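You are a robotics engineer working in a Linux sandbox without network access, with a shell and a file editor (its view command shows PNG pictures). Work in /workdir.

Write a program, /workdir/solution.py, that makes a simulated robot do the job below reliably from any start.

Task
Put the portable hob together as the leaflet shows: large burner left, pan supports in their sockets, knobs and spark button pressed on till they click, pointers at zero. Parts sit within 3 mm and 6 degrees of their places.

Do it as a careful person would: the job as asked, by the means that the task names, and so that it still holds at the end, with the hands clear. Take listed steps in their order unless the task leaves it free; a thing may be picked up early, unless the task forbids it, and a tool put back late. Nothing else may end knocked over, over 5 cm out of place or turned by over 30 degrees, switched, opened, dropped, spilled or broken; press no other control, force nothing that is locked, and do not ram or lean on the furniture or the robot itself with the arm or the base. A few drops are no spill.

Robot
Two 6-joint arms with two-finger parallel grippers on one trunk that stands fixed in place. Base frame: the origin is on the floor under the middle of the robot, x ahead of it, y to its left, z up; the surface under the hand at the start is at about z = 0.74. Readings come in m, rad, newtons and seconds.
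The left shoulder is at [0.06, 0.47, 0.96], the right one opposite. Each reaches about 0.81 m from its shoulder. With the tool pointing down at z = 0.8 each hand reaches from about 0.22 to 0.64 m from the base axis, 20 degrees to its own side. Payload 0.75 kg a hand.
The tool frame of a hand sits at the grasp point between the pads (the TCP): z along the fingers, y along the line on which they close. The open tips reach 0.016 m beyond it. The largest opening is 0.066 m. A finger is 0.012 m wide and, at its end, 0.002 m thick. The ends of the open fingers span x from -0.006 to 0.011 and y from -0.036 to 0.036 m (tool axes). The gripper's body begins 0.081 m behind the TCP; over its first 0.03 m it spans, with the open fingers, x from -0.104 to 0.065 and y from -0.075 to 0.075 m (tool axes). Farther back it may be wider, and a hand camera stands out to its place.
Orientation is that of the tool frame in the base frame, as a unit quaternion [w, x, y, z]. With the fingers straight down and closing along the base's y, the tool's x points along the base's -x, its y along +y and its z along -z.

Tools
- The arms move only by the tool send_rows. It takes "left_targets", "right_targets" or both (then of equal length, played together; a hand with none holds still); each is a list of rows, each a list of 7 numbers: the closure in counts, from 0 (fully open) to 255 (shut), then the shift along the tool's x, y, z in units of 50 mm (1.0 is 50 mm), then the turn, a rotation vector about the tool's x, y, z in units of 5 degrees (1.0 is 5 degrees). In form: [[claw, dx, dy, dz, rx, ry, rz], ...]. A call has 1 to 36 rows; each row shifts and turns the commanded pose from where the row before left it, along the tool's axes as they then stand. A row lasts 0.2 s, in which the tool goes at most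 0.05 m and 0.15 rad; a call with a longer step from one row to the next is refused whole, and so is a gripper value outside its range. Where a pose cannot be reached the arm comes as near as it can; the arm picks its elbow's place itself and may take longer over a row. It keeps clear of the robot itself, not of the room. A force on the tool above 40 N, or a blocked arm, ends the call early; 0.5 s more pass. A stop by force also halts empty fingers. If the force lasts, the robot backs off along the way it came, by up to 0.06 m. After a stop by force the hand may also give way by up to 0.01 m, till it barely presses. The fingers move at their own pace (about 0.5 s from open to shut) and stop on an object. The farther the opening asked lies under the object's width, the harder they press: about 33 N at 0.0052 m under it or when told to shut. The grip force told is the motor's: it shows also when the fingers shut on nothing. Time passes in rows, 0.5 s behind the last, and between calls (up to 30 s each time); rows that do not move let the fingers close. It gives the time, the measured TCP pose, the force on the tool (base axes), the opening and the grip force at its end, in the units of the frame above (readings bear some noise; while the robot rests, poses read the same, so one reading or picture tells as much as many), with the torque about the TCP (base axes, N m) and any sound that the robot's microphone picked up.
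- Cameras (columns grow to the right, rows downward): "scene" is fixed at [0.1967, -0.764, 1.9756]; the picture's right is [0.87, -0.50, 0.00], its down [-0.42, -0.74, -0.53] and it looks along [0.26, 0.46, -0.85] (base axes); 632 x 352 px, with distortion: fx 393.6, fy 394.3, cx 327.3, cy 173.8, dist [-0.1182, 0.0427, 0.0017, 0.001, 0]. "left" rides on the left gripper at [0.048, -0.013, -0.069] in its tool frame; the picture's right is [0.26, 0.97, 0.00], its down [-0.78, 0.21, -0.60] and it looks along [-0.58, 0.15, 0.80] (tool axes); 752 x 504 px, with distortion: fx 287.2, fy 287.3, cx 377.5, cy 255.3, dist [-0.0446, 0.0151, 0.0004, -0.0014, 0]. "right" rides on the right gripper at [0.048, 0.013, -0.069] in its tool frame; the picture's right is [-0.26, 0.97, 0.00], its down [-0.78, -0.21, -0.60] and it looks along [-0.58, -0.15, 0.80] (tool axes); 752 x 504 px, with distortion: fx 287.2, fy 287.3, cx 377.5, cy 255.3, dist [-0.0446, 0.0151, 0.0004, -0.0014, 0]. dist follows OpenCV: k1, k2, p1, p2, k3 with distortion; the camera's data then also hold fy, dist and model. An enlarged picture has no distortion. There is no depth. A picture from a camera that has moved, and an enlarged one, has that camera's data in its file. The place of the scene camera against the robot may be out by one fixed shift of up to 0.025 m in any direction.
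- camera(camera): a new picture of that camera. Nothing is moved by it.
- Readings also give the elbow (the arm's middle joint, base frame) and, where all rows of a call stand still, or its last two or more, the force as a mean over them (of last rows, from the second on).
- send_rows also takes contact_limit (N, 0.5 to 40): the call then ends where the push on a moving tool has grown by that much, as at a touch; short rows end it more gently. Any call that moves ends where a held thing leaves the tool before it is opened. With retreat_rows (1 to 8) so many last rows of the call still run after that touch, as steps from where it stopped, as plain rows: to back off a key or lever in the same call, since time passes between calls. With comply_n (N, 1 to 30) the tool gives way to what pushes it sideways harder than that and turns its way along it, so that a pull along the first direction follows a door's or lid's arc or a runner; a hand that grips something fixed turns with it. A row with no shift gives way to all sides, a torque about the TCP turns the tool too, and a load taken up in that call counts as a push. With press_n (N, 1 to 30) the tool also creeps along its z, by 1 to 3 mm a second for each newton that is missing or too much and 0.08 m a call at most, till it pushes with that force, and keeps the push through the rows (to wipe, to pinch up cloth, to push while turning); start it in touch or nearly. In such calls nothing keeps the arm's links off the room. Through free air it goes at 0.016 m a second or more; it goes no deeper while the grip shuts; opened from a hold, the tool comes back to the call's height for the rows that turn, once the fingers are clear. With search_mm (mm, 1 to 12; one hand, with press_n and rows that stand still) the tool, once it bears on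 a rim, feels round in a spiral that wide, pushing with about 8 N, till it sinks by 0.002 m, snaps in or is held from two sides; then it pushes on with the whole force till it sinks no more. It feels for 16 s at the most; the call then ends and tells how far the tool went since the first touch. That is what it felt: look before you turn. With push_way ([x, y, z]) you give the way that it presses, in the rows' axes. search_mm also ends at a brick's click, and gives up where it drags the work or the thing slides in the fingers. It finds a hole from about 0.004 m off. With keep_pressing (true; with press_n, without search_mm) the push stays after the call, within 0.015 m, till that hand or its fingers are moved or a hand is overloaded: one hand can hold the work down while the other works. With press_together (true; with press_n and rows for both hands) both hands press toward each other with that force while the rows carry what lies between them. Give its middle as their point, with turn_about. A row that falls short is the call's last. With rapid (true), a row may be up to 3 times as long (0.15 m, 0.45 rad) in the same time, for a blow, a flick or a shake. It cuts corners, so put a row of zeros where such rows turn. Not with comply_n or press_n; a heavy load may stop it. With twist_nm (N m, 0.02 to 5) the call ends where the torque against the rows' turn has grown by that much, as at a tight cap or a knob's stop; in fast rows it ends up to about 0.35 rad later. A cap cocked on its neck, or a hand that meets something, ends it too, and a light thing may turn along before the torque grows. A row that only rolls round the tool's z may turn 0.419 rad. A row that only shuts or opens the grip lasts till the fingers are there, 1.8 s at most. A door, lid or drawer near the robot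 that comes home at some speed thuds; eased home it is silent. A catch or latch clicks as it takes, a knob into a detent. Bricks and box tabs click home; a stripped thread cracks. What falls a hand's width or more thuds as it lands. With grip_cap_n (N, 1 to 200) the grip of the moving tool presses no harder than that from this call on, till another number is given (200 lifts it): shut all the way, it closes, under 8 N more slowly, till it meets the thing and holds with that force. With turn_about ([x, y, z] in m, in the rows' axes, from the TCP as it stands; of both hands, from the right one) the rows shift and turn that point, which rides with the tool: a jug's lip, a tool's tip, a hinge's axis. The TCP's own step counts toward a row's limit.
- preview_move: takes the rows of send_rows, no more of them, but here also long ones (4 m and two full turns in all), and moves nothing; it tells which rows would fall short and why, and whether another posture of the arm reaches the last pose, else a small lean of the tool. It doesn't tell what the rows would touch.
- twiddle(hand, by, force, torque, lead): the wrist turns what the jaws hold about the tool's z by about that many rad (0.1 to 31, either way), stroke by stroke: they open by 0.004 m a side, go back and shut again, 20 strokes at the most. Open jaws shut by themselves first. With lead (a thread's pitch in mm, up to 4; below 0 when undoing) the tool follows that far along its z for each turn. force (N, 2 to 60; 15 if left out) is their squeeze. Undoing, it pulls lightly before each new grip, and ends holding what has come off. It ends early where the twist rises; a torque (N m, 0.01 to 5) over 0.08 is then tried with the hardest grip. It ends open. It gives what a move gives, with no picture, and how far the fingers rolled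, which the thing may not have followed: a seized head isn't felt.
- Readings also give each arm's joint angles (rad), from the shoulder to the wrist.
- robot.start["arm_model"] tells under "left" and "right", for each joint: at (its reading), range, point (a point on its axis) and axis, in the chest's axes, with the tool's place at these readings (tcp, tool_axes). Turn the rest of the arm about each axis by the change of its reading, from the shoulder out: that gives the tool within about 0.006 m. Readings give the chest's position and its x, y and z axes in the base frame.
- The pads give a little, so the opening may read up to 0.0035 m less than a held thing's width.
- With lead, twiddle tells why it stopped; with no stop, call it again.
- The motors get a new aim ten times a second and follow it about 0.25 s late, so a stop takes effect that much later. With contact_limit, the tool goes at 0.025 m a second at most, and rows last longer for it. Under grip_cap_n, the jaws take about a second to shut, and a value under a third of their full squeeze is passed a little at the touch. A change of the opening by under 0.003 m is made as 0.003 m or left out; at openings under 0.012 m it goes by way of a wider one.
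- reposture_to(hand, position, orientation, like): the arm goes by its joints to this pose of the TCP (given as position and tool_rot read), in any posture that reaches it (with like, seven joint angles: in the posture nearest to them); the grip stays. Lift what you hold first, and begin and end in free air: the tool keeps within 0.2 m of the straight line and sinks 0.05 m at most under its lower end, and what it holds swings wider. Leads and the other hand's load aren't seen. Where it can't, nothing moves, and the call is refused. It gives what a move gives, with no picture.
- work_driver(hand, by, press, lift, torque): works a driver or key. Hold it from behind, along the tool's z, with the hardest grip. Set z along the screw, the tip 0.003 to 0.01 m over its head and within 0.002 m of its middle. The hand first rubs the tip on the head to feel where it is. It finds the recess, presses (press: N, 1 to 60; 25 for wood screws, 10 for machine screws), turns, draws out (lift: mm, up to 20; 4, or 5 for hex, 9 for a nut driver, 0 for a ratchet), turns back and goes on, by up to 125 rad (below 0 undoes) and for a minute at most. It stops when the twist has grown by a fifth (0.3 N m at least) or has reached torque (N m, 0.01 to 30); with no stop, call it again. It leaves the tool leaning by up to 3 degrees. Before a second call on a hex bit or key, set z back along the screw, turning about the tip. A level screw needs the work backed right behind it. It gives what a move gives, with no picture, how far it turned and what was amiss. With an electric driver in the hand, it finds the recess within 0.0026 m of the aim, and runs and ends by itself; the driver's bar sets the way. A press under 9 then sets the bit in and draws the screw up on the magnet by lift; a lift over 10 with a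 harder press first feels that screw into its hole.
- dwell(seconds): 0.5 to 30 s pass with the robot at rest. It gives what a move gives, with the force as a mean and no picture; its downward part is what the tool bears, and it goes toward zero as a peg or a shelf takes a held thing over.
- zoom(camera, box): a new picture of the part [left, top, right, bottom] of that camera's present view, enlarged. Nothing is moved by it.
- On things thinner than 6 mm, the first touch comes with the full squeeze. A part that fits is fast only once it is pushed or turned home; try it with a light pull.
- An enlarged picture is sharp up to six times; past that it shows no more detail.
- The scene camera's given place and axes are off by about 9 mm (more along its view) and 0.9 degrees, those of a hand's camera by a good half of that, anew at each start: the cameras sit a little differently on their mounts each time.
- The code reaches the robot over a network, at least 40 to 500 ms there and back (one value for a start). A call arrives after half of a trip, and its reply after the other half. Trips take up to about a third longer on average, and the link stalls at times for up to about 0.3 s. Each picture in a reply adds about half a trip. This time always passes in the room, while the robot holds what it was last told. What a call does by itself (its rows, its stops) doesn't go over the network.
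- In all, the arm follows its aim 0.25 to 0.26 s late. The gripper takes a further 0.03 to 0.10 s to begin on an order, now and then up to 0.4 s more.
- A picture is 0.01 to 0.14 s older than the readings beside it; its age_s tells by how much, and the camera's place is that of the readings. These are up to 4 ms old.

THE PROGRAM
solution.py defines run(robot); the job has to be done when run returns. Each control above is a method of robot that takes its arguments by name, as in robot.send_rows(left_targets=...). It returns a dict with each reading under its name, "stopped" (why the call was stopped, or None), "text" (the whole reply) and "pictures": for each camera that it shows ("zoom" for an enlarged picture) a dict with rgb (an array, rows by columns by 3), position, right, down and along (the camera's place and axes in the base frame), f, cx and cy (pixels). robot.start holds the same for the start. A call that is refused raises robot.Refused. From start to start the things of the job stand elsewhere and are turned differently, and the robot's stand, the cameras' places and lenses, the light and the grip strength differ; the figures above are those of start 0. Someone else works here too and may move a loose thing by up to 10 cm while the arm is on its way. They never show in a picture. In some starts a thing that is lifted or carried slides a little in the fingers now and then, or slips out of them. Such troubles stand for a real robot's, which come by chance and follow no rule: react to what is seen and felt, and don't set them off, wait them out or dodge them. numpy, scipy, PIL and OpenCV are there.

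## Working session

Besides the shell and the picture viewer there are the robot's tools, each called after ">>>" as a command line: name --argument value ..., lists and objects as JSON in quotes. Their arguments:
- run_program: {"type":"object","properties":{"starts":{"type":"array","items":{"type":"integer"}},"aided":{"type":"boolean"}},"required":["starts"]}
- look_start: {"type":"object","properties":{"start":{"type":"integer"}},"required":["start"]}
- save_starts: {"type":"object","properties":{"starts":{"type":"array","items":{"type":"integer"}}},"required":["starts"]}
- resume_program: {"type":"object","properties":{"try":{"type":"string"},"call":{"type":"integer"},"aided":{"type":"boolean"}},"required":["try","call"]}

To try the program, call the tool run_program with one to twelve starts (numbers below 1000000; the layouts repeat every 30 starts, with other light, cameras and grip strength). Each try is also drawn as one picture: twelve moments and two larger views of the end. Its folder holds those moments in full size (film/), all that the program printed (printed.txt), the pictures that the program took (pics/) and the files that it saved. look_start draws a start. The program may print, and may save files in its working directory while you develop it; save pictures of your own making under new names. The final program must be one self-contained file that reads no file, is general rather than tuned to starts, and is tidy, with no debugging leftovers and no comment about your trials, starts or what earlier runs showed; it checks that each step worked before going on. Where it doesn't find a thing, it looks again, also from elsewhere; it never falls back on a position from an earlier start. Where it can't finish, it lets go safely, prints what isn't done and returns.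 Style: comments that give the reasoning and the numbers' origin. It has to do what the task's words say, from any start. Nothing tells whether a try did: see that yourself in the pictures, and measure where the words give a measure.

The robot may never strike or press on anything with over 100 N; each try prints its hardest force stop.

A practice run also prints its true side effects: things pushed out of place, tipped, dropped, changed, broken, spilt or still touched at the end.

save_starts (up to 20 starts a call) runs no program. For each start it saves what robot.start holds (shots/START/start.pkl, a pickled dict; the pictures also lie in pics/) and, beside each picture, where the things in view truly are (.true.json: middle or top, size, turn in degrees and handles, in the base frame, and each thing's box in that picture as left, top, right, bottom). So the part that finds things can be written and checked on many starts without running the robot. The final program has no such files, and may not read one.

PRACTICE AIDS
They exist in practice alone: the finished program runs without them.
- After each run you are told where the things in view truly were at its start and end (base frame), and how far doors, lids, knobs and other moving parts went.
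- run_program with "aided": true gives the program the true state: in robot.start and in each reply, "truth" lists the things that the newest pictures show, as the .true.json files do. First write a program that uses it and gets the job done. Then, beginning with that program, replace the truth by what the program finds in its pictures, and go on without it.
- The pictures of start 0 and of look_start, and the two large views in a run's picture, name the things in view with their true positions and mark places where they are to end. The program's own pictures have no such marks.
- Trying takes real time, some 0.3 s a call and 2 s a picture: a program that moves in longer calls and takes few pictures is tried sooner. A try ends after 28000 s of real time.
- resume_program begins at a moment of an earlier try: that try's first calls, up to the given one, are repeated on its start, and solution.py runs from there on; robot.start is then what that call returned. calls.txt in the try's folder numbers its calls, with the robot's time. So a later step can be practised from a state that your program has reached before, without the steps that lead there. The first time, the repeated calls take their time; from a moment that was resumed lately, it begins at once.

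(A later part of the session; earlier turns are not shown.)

```bash
cd /workdir && cat src/e_arm.py src/f_room.py harness.py build.py off.py
```

```text
# ---------------------------------------------------------------- the arms

class Arm:
    """One arm: its kinematics, the errors of its readings, and moves that allow for its friction.

    Joint angles q are the readings without the dummy third one, signed as on the right arm.
    """

    LIMITS = np.array([[-3.05, -1.81, 0.2, -3.05, 0.0, -3.05], [3.05, 1.22, 3.1, 3.05, 2.19, 3.05]])
    PLAY = np.array([3, 14, 7, 2.5, 5, 2.5]) / 1000     # half the band in which friction holds a joint
    TIP = np.array([2.0, 0.0, 16.0])     # the fingers' ends in the tool frame, from the robot's description
    # Prior spread of the calibration: joint zeros, sag under gravity, shoulder's place, camera's mount.
    SPREAD = np.r_[0.008, 0.008, 0.008, 0.05, 0.05, 0.07, 0.01, 0.015, 0.02, 0.02, 2, 2, 4, np.full(3, 0.012), np.full(3, 8.0)]

    def __init__(self, robot, side):
        self.robot, self.side = robot, side
        model = robot.start['arm_model'][side]
        points = 1000 * np.array(model['point'])
        self.shoulder = points[1] + [0, 0, 1000 * robot.start['chest position'][2]]
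        self.signs = np.array([1, 1, 1, 1, 1, 1] if model['axis'][0][2] > 0 else [-1, 1, 1, -1, 1, -1])
        self.upper, self.fore = norm(points[3] - points[1]), norm(points[5] - points[3])
        self.hand = norm(1000 * np.array(model['tcp']) - points[5])
        rise = points[3] - points[1]
        outward = rise[:2] @ unit(points[5, :2] - points[1, :2])
        self.upright = np.arctan2(rise[2], outward) + model['at'][1]     # the upper arm's slope at q = 0
        self.read(robot.start)

        picture = robot.start['pictures'][side]
        camera = shift(1000 * np.array(picture['position']))
        camera[:3, :3] = Rotation.from_matrix(np.array([picture[k] for k in ('right', 'down', 'along')]).T).as_matrix()
        self.given_mount = inv(self.forward(self.q)) @ camera
        self.lens = picture['f'], np.array([picture['cx'], picture['cy']]), np.array(picture['rgb'].shape[1::-1])
        self.errors = np.zeros(len(self.SPREAD))
        self.grip_to_camera = shift(-self.TIP) @ self.given_mount
        self.sightings = []

        self.command, self.claw = self.q.copy(), 0.0
        self.lag, self.trail, self.heading, self.play = np.zeros(6), np.zeros(6), np.zeros(6), self.PLAY.copy()

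    def read(self, reply):
        self.q = self.signs * np.delete(reply[self.side + '_joint angles'], 2)
        self.opening = 1000 * reply[self.side + '_width']
        self.force = np.array(reply[self.side + '_ft_force'])
        self.reply = reply

    # -- kinematics

    def links(self, q):
        """The frames at the elbow, the wrist and the tool."""
        q = np.moveaxis(q, -1, 0)
        elbow = shift(self.shoulder) @ turn(2, q[0]) @ turn(1, q[1] - self.upright) @ shift(self.upper, 0, 0)
        wrist = elbow @ turn(1, self.upright + q[2] - np.pi / 2) @ shift(self.fore, 0, 0) @ turn(0, q[3])
        tool = wrist @ turn(1, q[4]) @ turn(0, q[5]) @ shift(self.hand, 0, 0) @ turn(1, np.pi / 2)
        return elbow, wrist, tool

    def forward(self, q):
        return self.links(q)[2]

    def inverse(self, tool):
        """Joint angles (elbow up, wrist bent down) for a tool pose, and by how many mm it is out of reach."""
        wrist = tool[..., :3, 3] - self.hand * tool[..., :3, 2] - self.shoulder
        waist = np.arctan2(wrist[..., 1], wrist[..., 0])
        rise = np.arctan2(wrist[..., 2], norm(wrist[..., :2]))
        a, b = self.upper, self.fore
        span = np.clip(norm(wrist), 150, a + b - 6)       # the last 6 mm would need a straight elbow
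        shoulder = self.upright - rise - np.arccos((a * a + span ** 2 - b * b) / (2 * a * span))
        dip = np.arccos((b * b + span ** 2 - a * a) / (2 * b * span)) - rise
        M = turn(1, -dip) @ turn(2, -waist) @ tool @ turn(1, -np.pi / 2)
        q = [waist, shoulder, dip + np.pi / 2 - shoulder, np.arctan2(M[..., 1, 0], -M[..., 2, 0]),
             np.arccos(np.clip(M[..., 0, 0], -1, 1)), np.arctan2(M[..., 0, 1], M[..., 0, 2])]
        return np.stack(q, -1), np.abs(norm(wrist) - span)

    def bend(self, q, errors):
        """True minus read joint angles: a zero error, and a sag that grows with the hand's lever."""
        elbow, wrist, tool = self.links(q)
        joints = [(elbow[..., :3, 1], self.shoulder), (elbow[..., :3, 1], elbow[..., :3, 3]),
                  (wrist[..., :3, 0], wrist[..., :3, 3]), (wrist[..., :3, 1], wrist[..., :3, 3])]
        levers = [np.cross(tool[..., :3, 3] - place, axis)[..., 2] / 1000 for axis, place in joints]
        sag = errors[6:10] * np.stack(levers, -1)
        return errors[:6] + np.insert(sag, [0, 4], 0, axis=-1)

    def camera_at(self, q, errors=None):
        errors = self.errors if errors is None else errors
        return shift(errors[10:13]) @ self.forward(q + self.bend(q, errors)) @ self.given_mount @ pose_of(errors[13:])

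    def grip_at(self, q):
        return self.camera_at(q) @ inv(self.grip_to_camera)

    @property
    def grip(self):
        return self.grip_at(self.q)

    def solve(self, grip):
        """The readings at which the grip frame truly has that pose, and whether the arm can go there."""
        mount = self.given_mount @ pose_of(self.errors[13:])
        true, short = self.inverse(shift(-self.errors[10:13]) @ grip @ self.grip_to_camera @ inv(mount))
        q = true - self.bend(true - self.errors[:6], self.errors)
        q = true - self.bend(q, self.errors)
        # The wrist's two rolls line up at q[4] = 0 and would swing wildly near there.
        free = np.all((q > self.LIMITS[0] + 0.06) & (q < self.LIMITS[1] - 0.06), axis=-1) & (q[..., 4] > 0.14)
        return q, free & (q[..., 2] > 0.36) & (short < 0.5)

    # -- moves

    def send(self, commands, rest=2, **options):
        """Command a list of joint angles, one row each; the rows are steps in the tool's own axes."""
        poses = self.forward(np.array([self.command, *commands]))
        steps = vector_of(inv(poses[:-1]) @ poses[1:]) if len(commands) else np.zeros((0, 6))
        rows = [[self.claw, *(step[3:] / 50), *(step[:3] / (5 * DEG))] for step in steps]
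        rows = np.array(rows + [[self.claw, 0, 0, 0, 0, 0, 0]] * rest).tolist()
        for first in range(0, len(rows), 36):
            self.read(self.robot.send_rows(**{self.side + '_targets': rows[first:first + 36]}, **options))
            if self.reply['stopped']:
                self.command = self.q - self.lag
                return False
        if len(commands):
            self.command = np.array(commands[-1])
        return True

    def follow(self, path, pace=30.0, **options):
        """Go through a list of joint angles at a pace of so many mm a row.

        Friction leaves each joint short of its command by its play, so the command is put that far
        ahead, on the side to which the joint is to move.
        """
        points, start = [], self.q
        for end in path:
            fine = self.forward(np.linspace(start, end, 9))
            steps = vector_of(inv(fine[:-1]) @ fine[1:])
            rows = max(8 * norm(steps[:, 3:]).max() / pace, 8 * norm(steps[:, :3]).max() / 0.09,
                       np.abs(end - start).max() / 0.15)
            points += list(np.linspace(start, end, int(rows) + 2)[1:])
            start = end
        commands, ahead, last, heading = [], self.command - self.q, self.q, np.zeros(6)
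        for point in points:
            moving = np.abs(point - last) > 0.0005
            heading = np.where(moving, np.sign(point - last), heading)
            ahead = np.where(moving, heading * self.play - self.lag, ahead)
            last = np.where(moving, point, last)
            commands.append(point + ahead)
        before = self.q
        if not self.send(self.spaced(commands), **options):
            return False
        self.learn(heading, before)
        return True

    def spaced(self, commands):
        """The same commands, with more put in where a step would exceed what a row may do."""
        result, last = [], self.command
        for command in commands:
            step = vector_of(inv(self.forward(last)) @ self.forward(command))
            count = int(max(norm(step[3:]) / 45, norm(step[:3]) / 0.13)) + 1
            result += list(np.linspace(last, command, count + 1)[1:])
            last = command
        return result

    def learn(self, heading, before):
        """Take over where the joints came to rest against their commands; a reversal shows the play's width."""
        trail = self.q - self.command
        has_moved = (self.q - before) * heading > 0.0025
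        near = norm(self.forward(self.q)[:3, 3] - self.forward(before)[:3, 3]) < 45
        reversed_ = has_moved & (heading == -self.heading) & near
        width = np.clip(-heading * (trail - self.trail) / 2, 0.4 * self.PLAY, 2 * self.PLAY)
        self.play = np.where(reversed_, (self.play + width) / 2, self.play)
        self.lag = np.where(heading != 0, trail + heading * self.play, self.lag)
        self.trail = np.where(heading != 0, trail, self.trail)
        self.heading = np.where(heading != 0, heading * has_moved, self.heading)

    def restart(self):
        """Make the commanded pose known: have the robot take the present pose as its aim."""
        tool = self.forward(self.q)
        x, y, z, w = Rotation.from_matrix(tool[:3, :3]).as_quat()
        self.command = self.q.copy()
        self.read(self.robot.reposture_to(hand=self.side, position=(tool[:3, 3] / 1000).tolist(), orientation=[w, x, y, z],
                                          like=np.insert(self.signs * self.q, 2, 0).tolist()))

    def set_opening(self, opening, rows=4):
        self.claw = float(np.clip(255 * (1 - opening / FULL_OPENING), 0, 255))
        return self.send([], rest=rows)

    # -- pictures

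    def look(self, points=None):
        """A picture that is free of distortion, enlarged as far as it still shows the points."""
        f, centre, size = self.lens
        camera = self.camera_at(self.q)
        low, high = np.zeros(2), size.astype(float)
        if points is not None:
            c = apply(inv(camera), points)
            pixels = np.clip(c[:, :2] / np.maximum(c[:, 2:], 1) * f + centre, 0, size)
            half = size / 2 * np.clip(np.max(np.ptp(pixels, axis=0) / size), 1 / 5, 1)
            middle = np.clip((pixels.min(axis=0) + pixels.max(axis=0)) / 2, half, size - half)
            low, high = middle - half, middle + half
        picture = self.robot.zoom(camera=self.side, box=[int(v) for v in (*low, *high)])['pictures']['zoom']
        return View(picture, camera, [(self.grip, solid) for solid in finger_solids(self.opening)])

    # -- calibration

    def note_hob(self, fit):
        """Keep a view of the hob for the calibration; the encoders' steps add 0.4 mm and 0.1 degrees of noise."""
        covariance = inv(fit.information + 1e-6 * np.eye(6)) + np.diag([0.0017] * 3 + [0.4] * 3) ** 2
        self.sightings.append((self.q.copy(), inv(fit.view.camera) @ fit.pose, inv(np.linalg.cholesky(covariance))))

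    def calibrate(self, hob, trust):
        """Fit the arm's errors and the hob's place (known to trust mm) to all views of the hob."""
        q, seen, weights = (np.array(column) for column in zip(*self.sightings))
        spread = np.r_[self.SPREAD, trust, trust, trust / 200]

        def placed(x):
            return hob @ shift(x[-3], x[-2], 0) @ turn(2, x[-1])

        def misses(y):
            x = y * spread
            miss = vector_of(inv(self.camera_at(q, x[:-3]) @ seen) @ placed(x))
            return np.r_[np.einsum('nij,nj->ni', weights, miss).ravel(), y]

        x = least_squares(misses, np.r_[self.errors, 0, 0, 0] / spread, loss='soft_l1', f_scale=3).x * spread
        self.errors = x[:-3]
        return placed(x)

    def find_fingertips(self):
        """Measure where the fingertips lie before the camera; wants a bright ground behind them."""
        guess = self.camera_at(self.q) @ inv(self.given_mount @ pose_of(self.errors[13:])) @ shift(self.TIP)
        outline = finger_outline(self.opening)
        view = self.look(apply(guess, np.vstack([outline[:, :3] + [dx, 0, 0] for dx in (-10, 10)])))
        view.blinds = []
        fit = Fit(view, lambda eye: outline, guess, [0.008] * 3 + [5] * 3, span=(8, 8, 8))
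        if fit.support > 0.8:
            self.grip_to_camera = inv(fit.pose) @ view.camera
        return fit


# ---------------------------------------------------------------- keeping clear

def hand_points(opening):
    """Points on the hand's underside, in the grip frame: fingers, their rail, the camera, the block opposite."""
    back = np.array([0, 3, 6, 10, 15, 21, 28, 36, 45, 55, 66, 78.0])[:, None]
    edges = [((4.95, 0), (0.37, 0.1)), ((-4.95, 0), (-0.36, 0.1)), ((4.95, 2.1), (0.21, 0.44)), ((-4.95, 2.1), (-0.21, 0.44))]
    finger = np.vstack([[x, y + opening / 2, 0] + back * [dx, dy, -1] for (x, y), (dx, dy) in edges])
    rail = grid([-30, 26], np.linspace(-75, 75, 11), [-95])
    camera = grid([38, 63], [-25, 0, 25], [-82, -105])
    block = grid([-67, -87, -106], [-22, 0, 22], [-106, -130])
    wrist = np.vstack([ring_points(40, z, 8) for z in (-170, -220)])
    return np.vstack([finger, finger * [1, -1, 1], rail, camera, block, wrist])


# ======== development harness (not part of the final program)
import pickle, sys, time, traceback, os
np.set_printoptions(precision=2, suppress=True, linewidth=220)
class Rec:
    def __init__(s, robot, n0=0):
        s.r=robot; s.start=robot.start; s.Refused=robot.Refused; s.log=[]; s.n=n0; s.notes=[]
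    def __getattr__(s, name):
        f=getattr(s.r,name)
        def call(**kw):
            s.n+=1
            rep=f(**kw)
            slim=dict(rep); slim['pictures']={k:{a:b for a,b in p.items() if a!='rgb'} for k,p in (rep.get('pictures') or {}).items()}
            s.log.append((s.n,name,kw,slim))
            if name not in('zoom','camera'):
                extra=[l for l in rep['text'].split('\n') if not l.startswith(('left_','right_','chest','time')) and 'joints allow' not in l and 'stops so far' not in l and l!=rep['stopped']]
                if extra or rep['stopped']: print('  call',s.n,name,rep['stopped'],extra)
            return rep
        return call
def note(robot,**kw): robot.notes.append(dict(n=robot.n,**kw))
def dev(main,robot,n0=0):
    out=sys.stdout; sys.stdout=open('log.txt','w'); rec=Rec(robot,n0); t=time.process_time()
    try: main(rec)
    except BaseException: traceback.print_exc(file=sys.stdout); traceback.print_exc(file=out)
    finally:
        st={k:v for k,v in robot.start.items() if k!='pictures'}; st['pictures']={k:{a:(b if a!='rgb' else np.zeros(b.shape[:2]+(0,))) for a,b in p.items()} for k,p in (robot.start.get('pictures') or {}).items()}
        pickle.dump(dict(start=st,log=rec.log,notes=rec.notes),open('log.pkl','wb'))
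        print('calls',rec.n,'cpu',round(time.process_time()-t),file=out); sys.stdout.close(); sys.stdout=out
import sys,glob
lib=''.join(open(f).read() for f in sorted(glob.glob('/workdir/src/*.py')))
open('/workdir/lib.py','w').write(lib)
if len(sys.argv)>1:
    open('/workdir/solution.py','w').write(lib if sys.argv[1]=='final' else lib.replace('def run(robot)','def run_job(robot)')+open('/workdir/harness.py').read()+open(sys.argv[1]).read())
from lib import *
import pickle,json,os,glob
np.set_printoptions(precision=2,suppress=True,linewidth=220)
class Log:
    def __init__(s,d):
        s.d=d if os.path.isdir(d) else glob.glob(f'/workdir/runs/{d}*')[0]; x=pickle.load(open(s.d+'/log.pkl','rb')); s.start=x['start']; s.log=x['log']; s.notes=x['notes']; s.by={l[0]:l for l in s.log}
        s.files=sorted(glob.glob(s.d+'/pics/*_zoom.png')); zs=[l[0] for l in s.log if l[1]=='zoom']; s.file=dict(zip(zs,s.files[-len(zs):] if zs else []))
    def pic(s,n):
        p=dict(s.by[n][3]['pictures']['zoom']); p['rgb']=cv2.imread(s.file[n])[...,::-1].copy(); return p
def draw(rgb,pts,col=(0,255,0),scale=1,gamma=1):
    im=np.clip(rgb,0,255); im=(255*(im/255.)**gamma).astype(np.uint8); im=cv2.resize(im,None,fx=scale,fy=scale,interpolation=cv2.INTER_CUBIC)
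    for u in np.asarray(pts).reshape(-1,2):
        if np.all(np.abs(u)<5000): cv2.circle(im,tuple(np.round(((u+0.5)*scale-0.5)*16).astype(int)),14,col,-1,cv2.LINE_AA,4)
    return im
def tile(ims,cols,out='/workdir/v/m.png',scale=1):
    h=max(i.shape[0] for i in ims);w=max(i.shape[1] for i in ims);M=np.zeros((h*((len(ims)+cols-1)//cols),w*cols,3),np.uint8)
    for k,i in enumerate(ims): M[k//cols*h:k//cols*h+i.shape[0],k%cols*w:k%cols*w+i.shape[1]]=i
    if scale!=1: M=cv2.resize(M,None,fx=scale,fy=scale,interpolation=cv2.INTER_AREA)
    cv2.imwrite(out,M[...,::-1])
```

```bash
cd /workdir && cat x1.py x3.py && ls start0/pics shots/0 shots/0/pics && python -c "
import json
print(json.dumps(json.load(open('shots/0/pics/000_scene.true.json')))[:3500])"
```

```text
def calibrate(arm, hob):
    Q=np.array([s[0] for s in arm.sightings])
    def errors(x):
        H=hob@shift(x[-3],x[-2],0)@turn(2,x[-1])
        d=vector_of(inv(np.array([s[1] for s in arm.sightings]))@inv(arm.camera_at(Q,x[:-3]))@H)
        return np.r_[np.einsum('nij,nj->ni',np.array([s[2] for s in arm.sightings]),d).ravel(),x[:-3]/arm.SPREAD,x[-3:]/[100,100,1]]
    s=least_squares(errors,np.r_[arm.errors,0,0,0],x_scale=np.r_[arm.SPREAD,10,10,.05]);x=s.x
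    arm.errors=x[:-3]; return hob@shift(x[-3],x[-2],0)@turn(2,x[-1]), s.cost
def sight(arm,fit):
    cov=np.linalg.inv(fit.information+np.eye(6)*1e-6)+np.diag([.002]*3+[.5]*3)**2
    arm.sightings.append((arm.q.copy(),inv(fit.view.camera)@fit.pose,np.linalg.inv(np.linalg.cholesky(cov))))
def go(arm,T,robot):
    q,ok=arm.solve(T); assert ok,q
    arm.follow([q],pace=45); note(robot,kind='move',side=arm.side,goal=q,q=arm.q,command=arm.command)
def main(robot):
    print(os.getcwd(),os.path.exists('/workdir/lib.py'))
    rng=np.random.default_rng(1)
    L,R=Arm(robot,'left'),Arm(robot,'right')
    park={a:shift(330,a.shoulder[1]*.9,1030)@leaning(0,0.1) for a in(L,R)}
    go(L,park[L],robot)
    for a in (R,L):
        sg=np.sign(a.shoulder[1])
        go(a,shift(480,-130 if a is R else 50,1010)@leaning(-sg*(0.7 if a is R else 0.9),0.6,0)@np.eye(4) if 0 else shift(470,-150 if a is R else 30,1010)@leaning(-sg*1.1,0.6,np.pi),robot)
        v=a.look(); fit=find_hob(v); print(a.side,'first',fit and (fit.support,fit.count,vector_of(fit.pose)))
        sight(a,fit); hob,c=calibrate(a,upright(fit.pose)); hob[2,3]=HOB_TOP; hob,c=calibrate(a,hob)
        n=4000
        T=leaning(rng.uniform(-1.5,1.5,n),rng.uniform(0,.85,n),rng.uniform(-np.pi,np.pi,n))
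        aim=apply(hob,np.c_[rng.uniform(-60,0,n),rng.uniform(-40,40,n),np.zeros(n)])
        C=T@a.grip_to_camera; ray=C[:,:3,:3]@unit(np.array([0,-.42,1]))
        T[:,:3,3]=aim-ray*rng.uniform(150,300,n)[:,None]-C[:,:3,3]
        q,ok=a.solve(T); P=apply(T,hand_points(66))
        ok&=(P[...,2].min(1)>850)&(P[...,0].max(1)<680)&(ray[:,2]<-.7)&(np.abs(q[:,3])<2)
        q=q[ok];T=T[ok];print('cands',len(q))
        for k in range(22):
            D=np.min([norm((q-s[0])*[3,3,3,1,2,1]) for s in a.sightings],0)-0.25*norm(q-a.q)
            for i in np.argsort(-D)[k%2*20:]:
                P=apply(a.grip_at(np.linspace(a.q,q[i],12)),hand_points(66))
                if P[...,2].min()>845 and P[...,0].max()<690: break
            go(a,T[i],robot); v=a.look(); fit=find_hob(v)
            note(robot,kind='view',side=a.side,q=a.q,command=a.command,camera=v.camera)
            if fit:
                pred=vector_of(inv(hob)@fit.pose); sight(a,fit); hob,c=calibrate(a,hob)
                print(k,a.q,round(fit.support,2),fit.count,'pred',pred[:3]/DEG,pred[3:],'cost',round(c,1))
            else: print(k,a.q,'none'); q=np.delete(q,i,0);T=np.delete(T,i,0)
        print(a.side,'errors',a.errors[:12]/DEG,a.errors[12:15],a.errors[15:18]/DEG,a.errors[18:],vector_of(hob))
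        go(a,shift(470,-150 if a is R else 30,1010)@leaning(-sg*1.1,0.6,np.pi),robot)
        go(a,shift(350,-250 if a is R else 250,1030)@leaning(-sg*.6,0.1),robot);go(a,park[a],robot)
def run(robot): dev(main,robot)
def main(robot):
    a=Arm(robot,'right');a.restart()
    q,_=a.solve(shift(520,-200,900)@leaning(0.5,0.2,0)); a.follow([q],pace=45); a.restart()
    def series(name,steps,send):
        q0=a.q.copy();c0=a.command.copy();out=[]
        for s in steps: send(a.command+s); out.append(np.r_[a.command-c0,a.q-q0]*1e3)
        out=np.array(out).T; print(name)
        for j in range(6):
            if np.abs(out[j]).max()>0: print(' c%d'%(j+1),' '.join('%3.0f'%x for x in out[j]))
            if np.abs(out[6+j]).max()>0: print(' q%d'%(j+1),' '.join('%3.0f'%x for x in out[6+j]))
    def rep(c):
        tool=a.forward(c);x,y,z,w=Rotation.from_matrix(tool[:3,:3]).as_quat();a.command=c
        a.read(robot.reposture_to(hand='right',position=(tool[:3,3]/1000).tolist(),orientation=[w,x,y,z],like=np.insert(a.signs*c,2,0).tolist()))
    E=np.eye(6)/1e3
    rows=lambda c:a.send([c],rest=1)
    series('q3',[3*E[2]]*11+[-3*E[2]]*13,rows)
    series('q5',[3*E[4]]*9+[-3*E[4]]*11,rows)
    series('q2',[10*E[1]]*2+[2*E[1]]*9+[-10*E[1]]*2+[-2*E[1]]*11,rows)
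    series('q3 repost',[3*E[2]]*11+[-3*E[2]]*13,rep)
    series('q3 jump',[30*E[2],-30*E[2]]*4,rows)
    print(a.reply['time_s'])
def run(robot): dev(main,robot)
shots/0:
pics
start.pkl

shots/0/pics:
000_left.json
000_left.png
000_left.true.json
000_right.json
000_right.png
000_right.true.json
000_scene.json
000_scene.png
000_scene.true.json

start0/pics:
000_left.json
000_left.png
000_right.json
000_right.png
000_scene.json
000_scene.png
{"time_s": 0.0, "things": [{"name": "portable hob", "centre": [0.561, -0.106, 0.776], "size": [0.37, 0.258, 0.073], "yaw": -87.0, "tilt": 0, "foot_top_z": [0.74, 0.813], "box": [281, 125, 379, 235]}, {"name": "drip liner", "centre": [0.457, 0.29, 0.755], "size": [0.116, 0.113, 0.014], "yaw": -89.0, "tilt": 0, "foot_top_z": [0.748, 0.762], "box": [241, 104, 269, 126]}, {"name": "large burner head", "centre": [0.575, 0.168, 0.765], "size": [0.058, 0.058, 0.033], "yaw": -89.0, "tilt": 0, "foot_top_z": [0.749, 0.782], "box": [287, 115, 301, 128]}, {"name": "large flame ring", "centre": [0.567, -0.358, 0.756], "size": [0.058, 0.058, 0.016], "yaw": -90.0, "tilt": 0, "foot_top_z": [0.748, 0.764], "box": [354, 224, 372, 242]}, {"name": "large burner cap", "centre": [0.479, -0.358, 0.754], "size": [0.058, 0.058, 0.013], "yaw": -90.0, "tilt": 0, "foot_top_z": [0.748, 0.761], "box": [331, 237, 349, 255]}, {"name": "pan support", "centre": [0.442, -0.482, 0.779], "size": [0.142, 0.142, 0.062], "yaw": -90.0, "tilt": 0, "foot_top_z": [0.748, 0.81], "box": [327, 256, 374, 307]}, {"name": "drip liner", "centre": [0.617, 0.294, 0.755], "size": [0.116, 0.113, 0.014], "yaw": -89.0, "tilt": 0, "foot_top_z": [0.748, 0.762], "box": [275, 90, 304, 110]}, {"name": "small burner head", "centre": [0.66, 0.17, 0.765], "size": [0.044, 0.044, 0.033], "yaw": -89.0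, "tilt": 0, "foot_top_z": [0.749, 0.782], "box": [308, 108, 318, 118]}, {"name": "small flame ring", "centre": [0.402, -0.358, 0.756], "size": [0.044, 0.044, 0.016], "yaw": -90.0, "tilt": 0, "foot_top_z": [0.748, 0.764], "box": [313, 249, 326, 264]}, {"name": "small burner cap", "centre": [0.649, -0.358, 0.754], "size": [0.044, 0.044, 0.013], "yaw": -90.0, "tilt": 0, "foot_top_z": [0.748, 0.761], "box": [377, 216, 390, 229]}, {"name": "pan support", "centre": [0.612, -0.482, 0.779], "size": [0.142, 0.142, 0.062], "yaw": -90.0, "tilt": 0, "foot_top_z": [0.748, 0.81], "box": [373, 231, 420, 279]}, {"name": "hob knob", "centre": [0.5, 0.161, 0.761], "size": [0.036, 0.034, 0.027], "yaw": -64.0, "tilt": 0, "foot_top_z": [0.748, 0.775]}, {"name": "hob knob", "centre": [0.405, 0.159, 0.761], "size": [0.036, 0.034, 0.027], "yaw": -129.0, "tilt": 0, "foot_top_z": [0.748, 0.775], "box": [251, 140, 260, 144]}, {"name": "spark button", "centre": [0.452, 0.2, 0.757], "size": [0.018, 0.018, 0.018], "yaw": -179.0, "tilt": 0, "foot_top_z": [0.748, 0.766]}, {"name": "drip liner board", "centre": [0.538, 0.247, 0.752], "size": [0.25, 0.335, 0.024], "yaw": -89.0, "tilt": 0, "foot_top_z": [0.74, 0.764], "box": [230, 83, 327, 145]}, {"name": "pan support board", "centre": [0.527, -0.44, 0.744], "size": [0.25, 0.335, 0.008], "yaw": -90.0, "tilt": 0, "foot_top_z": [0.74, 0.748], "box": [303, 209, 429, 320]}]}
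```

View /workdir/start0/pics/000_scene.png

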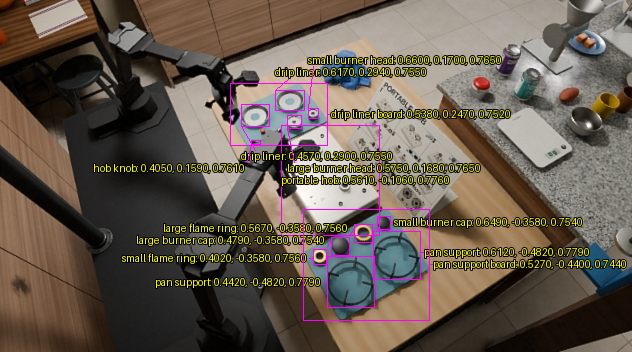

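```bash
cd /workdir && python - <<'E'
import json,glob,numpy as np,cv2,collections
names=collections.Counter();rows=[]
for s in range(30):
    T={}
    for c in('scene','left','right'):
        for t in json.load(open(f'shots/{s}/pics/000_{c}.true.json'))['things']: T[(t['name'],tuple(t['centre']))]=t
    for (n,_),t in T.items(): names[n]+=1
    h=[t for t in T.values() if t['name']=='portable hob'][0]
    rows.append([s,*h['centre'],h['yaw'],h['foot_top_z'][0]])
    for t in T.values():
        if 'leaf' in t['name'] or 'stand' in t['name']: print(s,t['name'],np.round(np.array(t['centre'])-h['centre'],3),t['size'],t['yaw'],t['foot_top_z'])
print(names); r=np.array(rows); print(r.min(0),r.max(0))
ims=[cv2.resize(cv2.imread(f'shots/{s}/pics/000_scene.png')[20:340,150:550],None,fx=1.3,fy=1.3) for s in (2,9,13,17,24,28)]
cv2.imwrite('v/m.png',np.vstack([np.hstack(ims[:3]),np.hstack(ims[3:])]))
E
```

```text
8 portable hob leaflet [ 0.269 -0.073  0.097] [0.42, 0.193, 0.265] -93.0 [0.74, 1.005]
Counter({'drip liner': 60, 'pan support': 60, 'hob knob': 60, 'portable hob': 30, 'large burner head': 30, 'large flame ring': 30, 'large burner cap': 30, 'small burner head': 30, 'small flame ring': 30, 'small burner cap': 30, 'spark button': 30, 'drip liner board': 27, 'pan support board': 22, 'portable hob leaflet': 1})
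[  0.      0.501  -0.152   0.776 -92.      0.74 ] [ 29.      0.572  -0.099   0.776 -87.      0.74 ]
```

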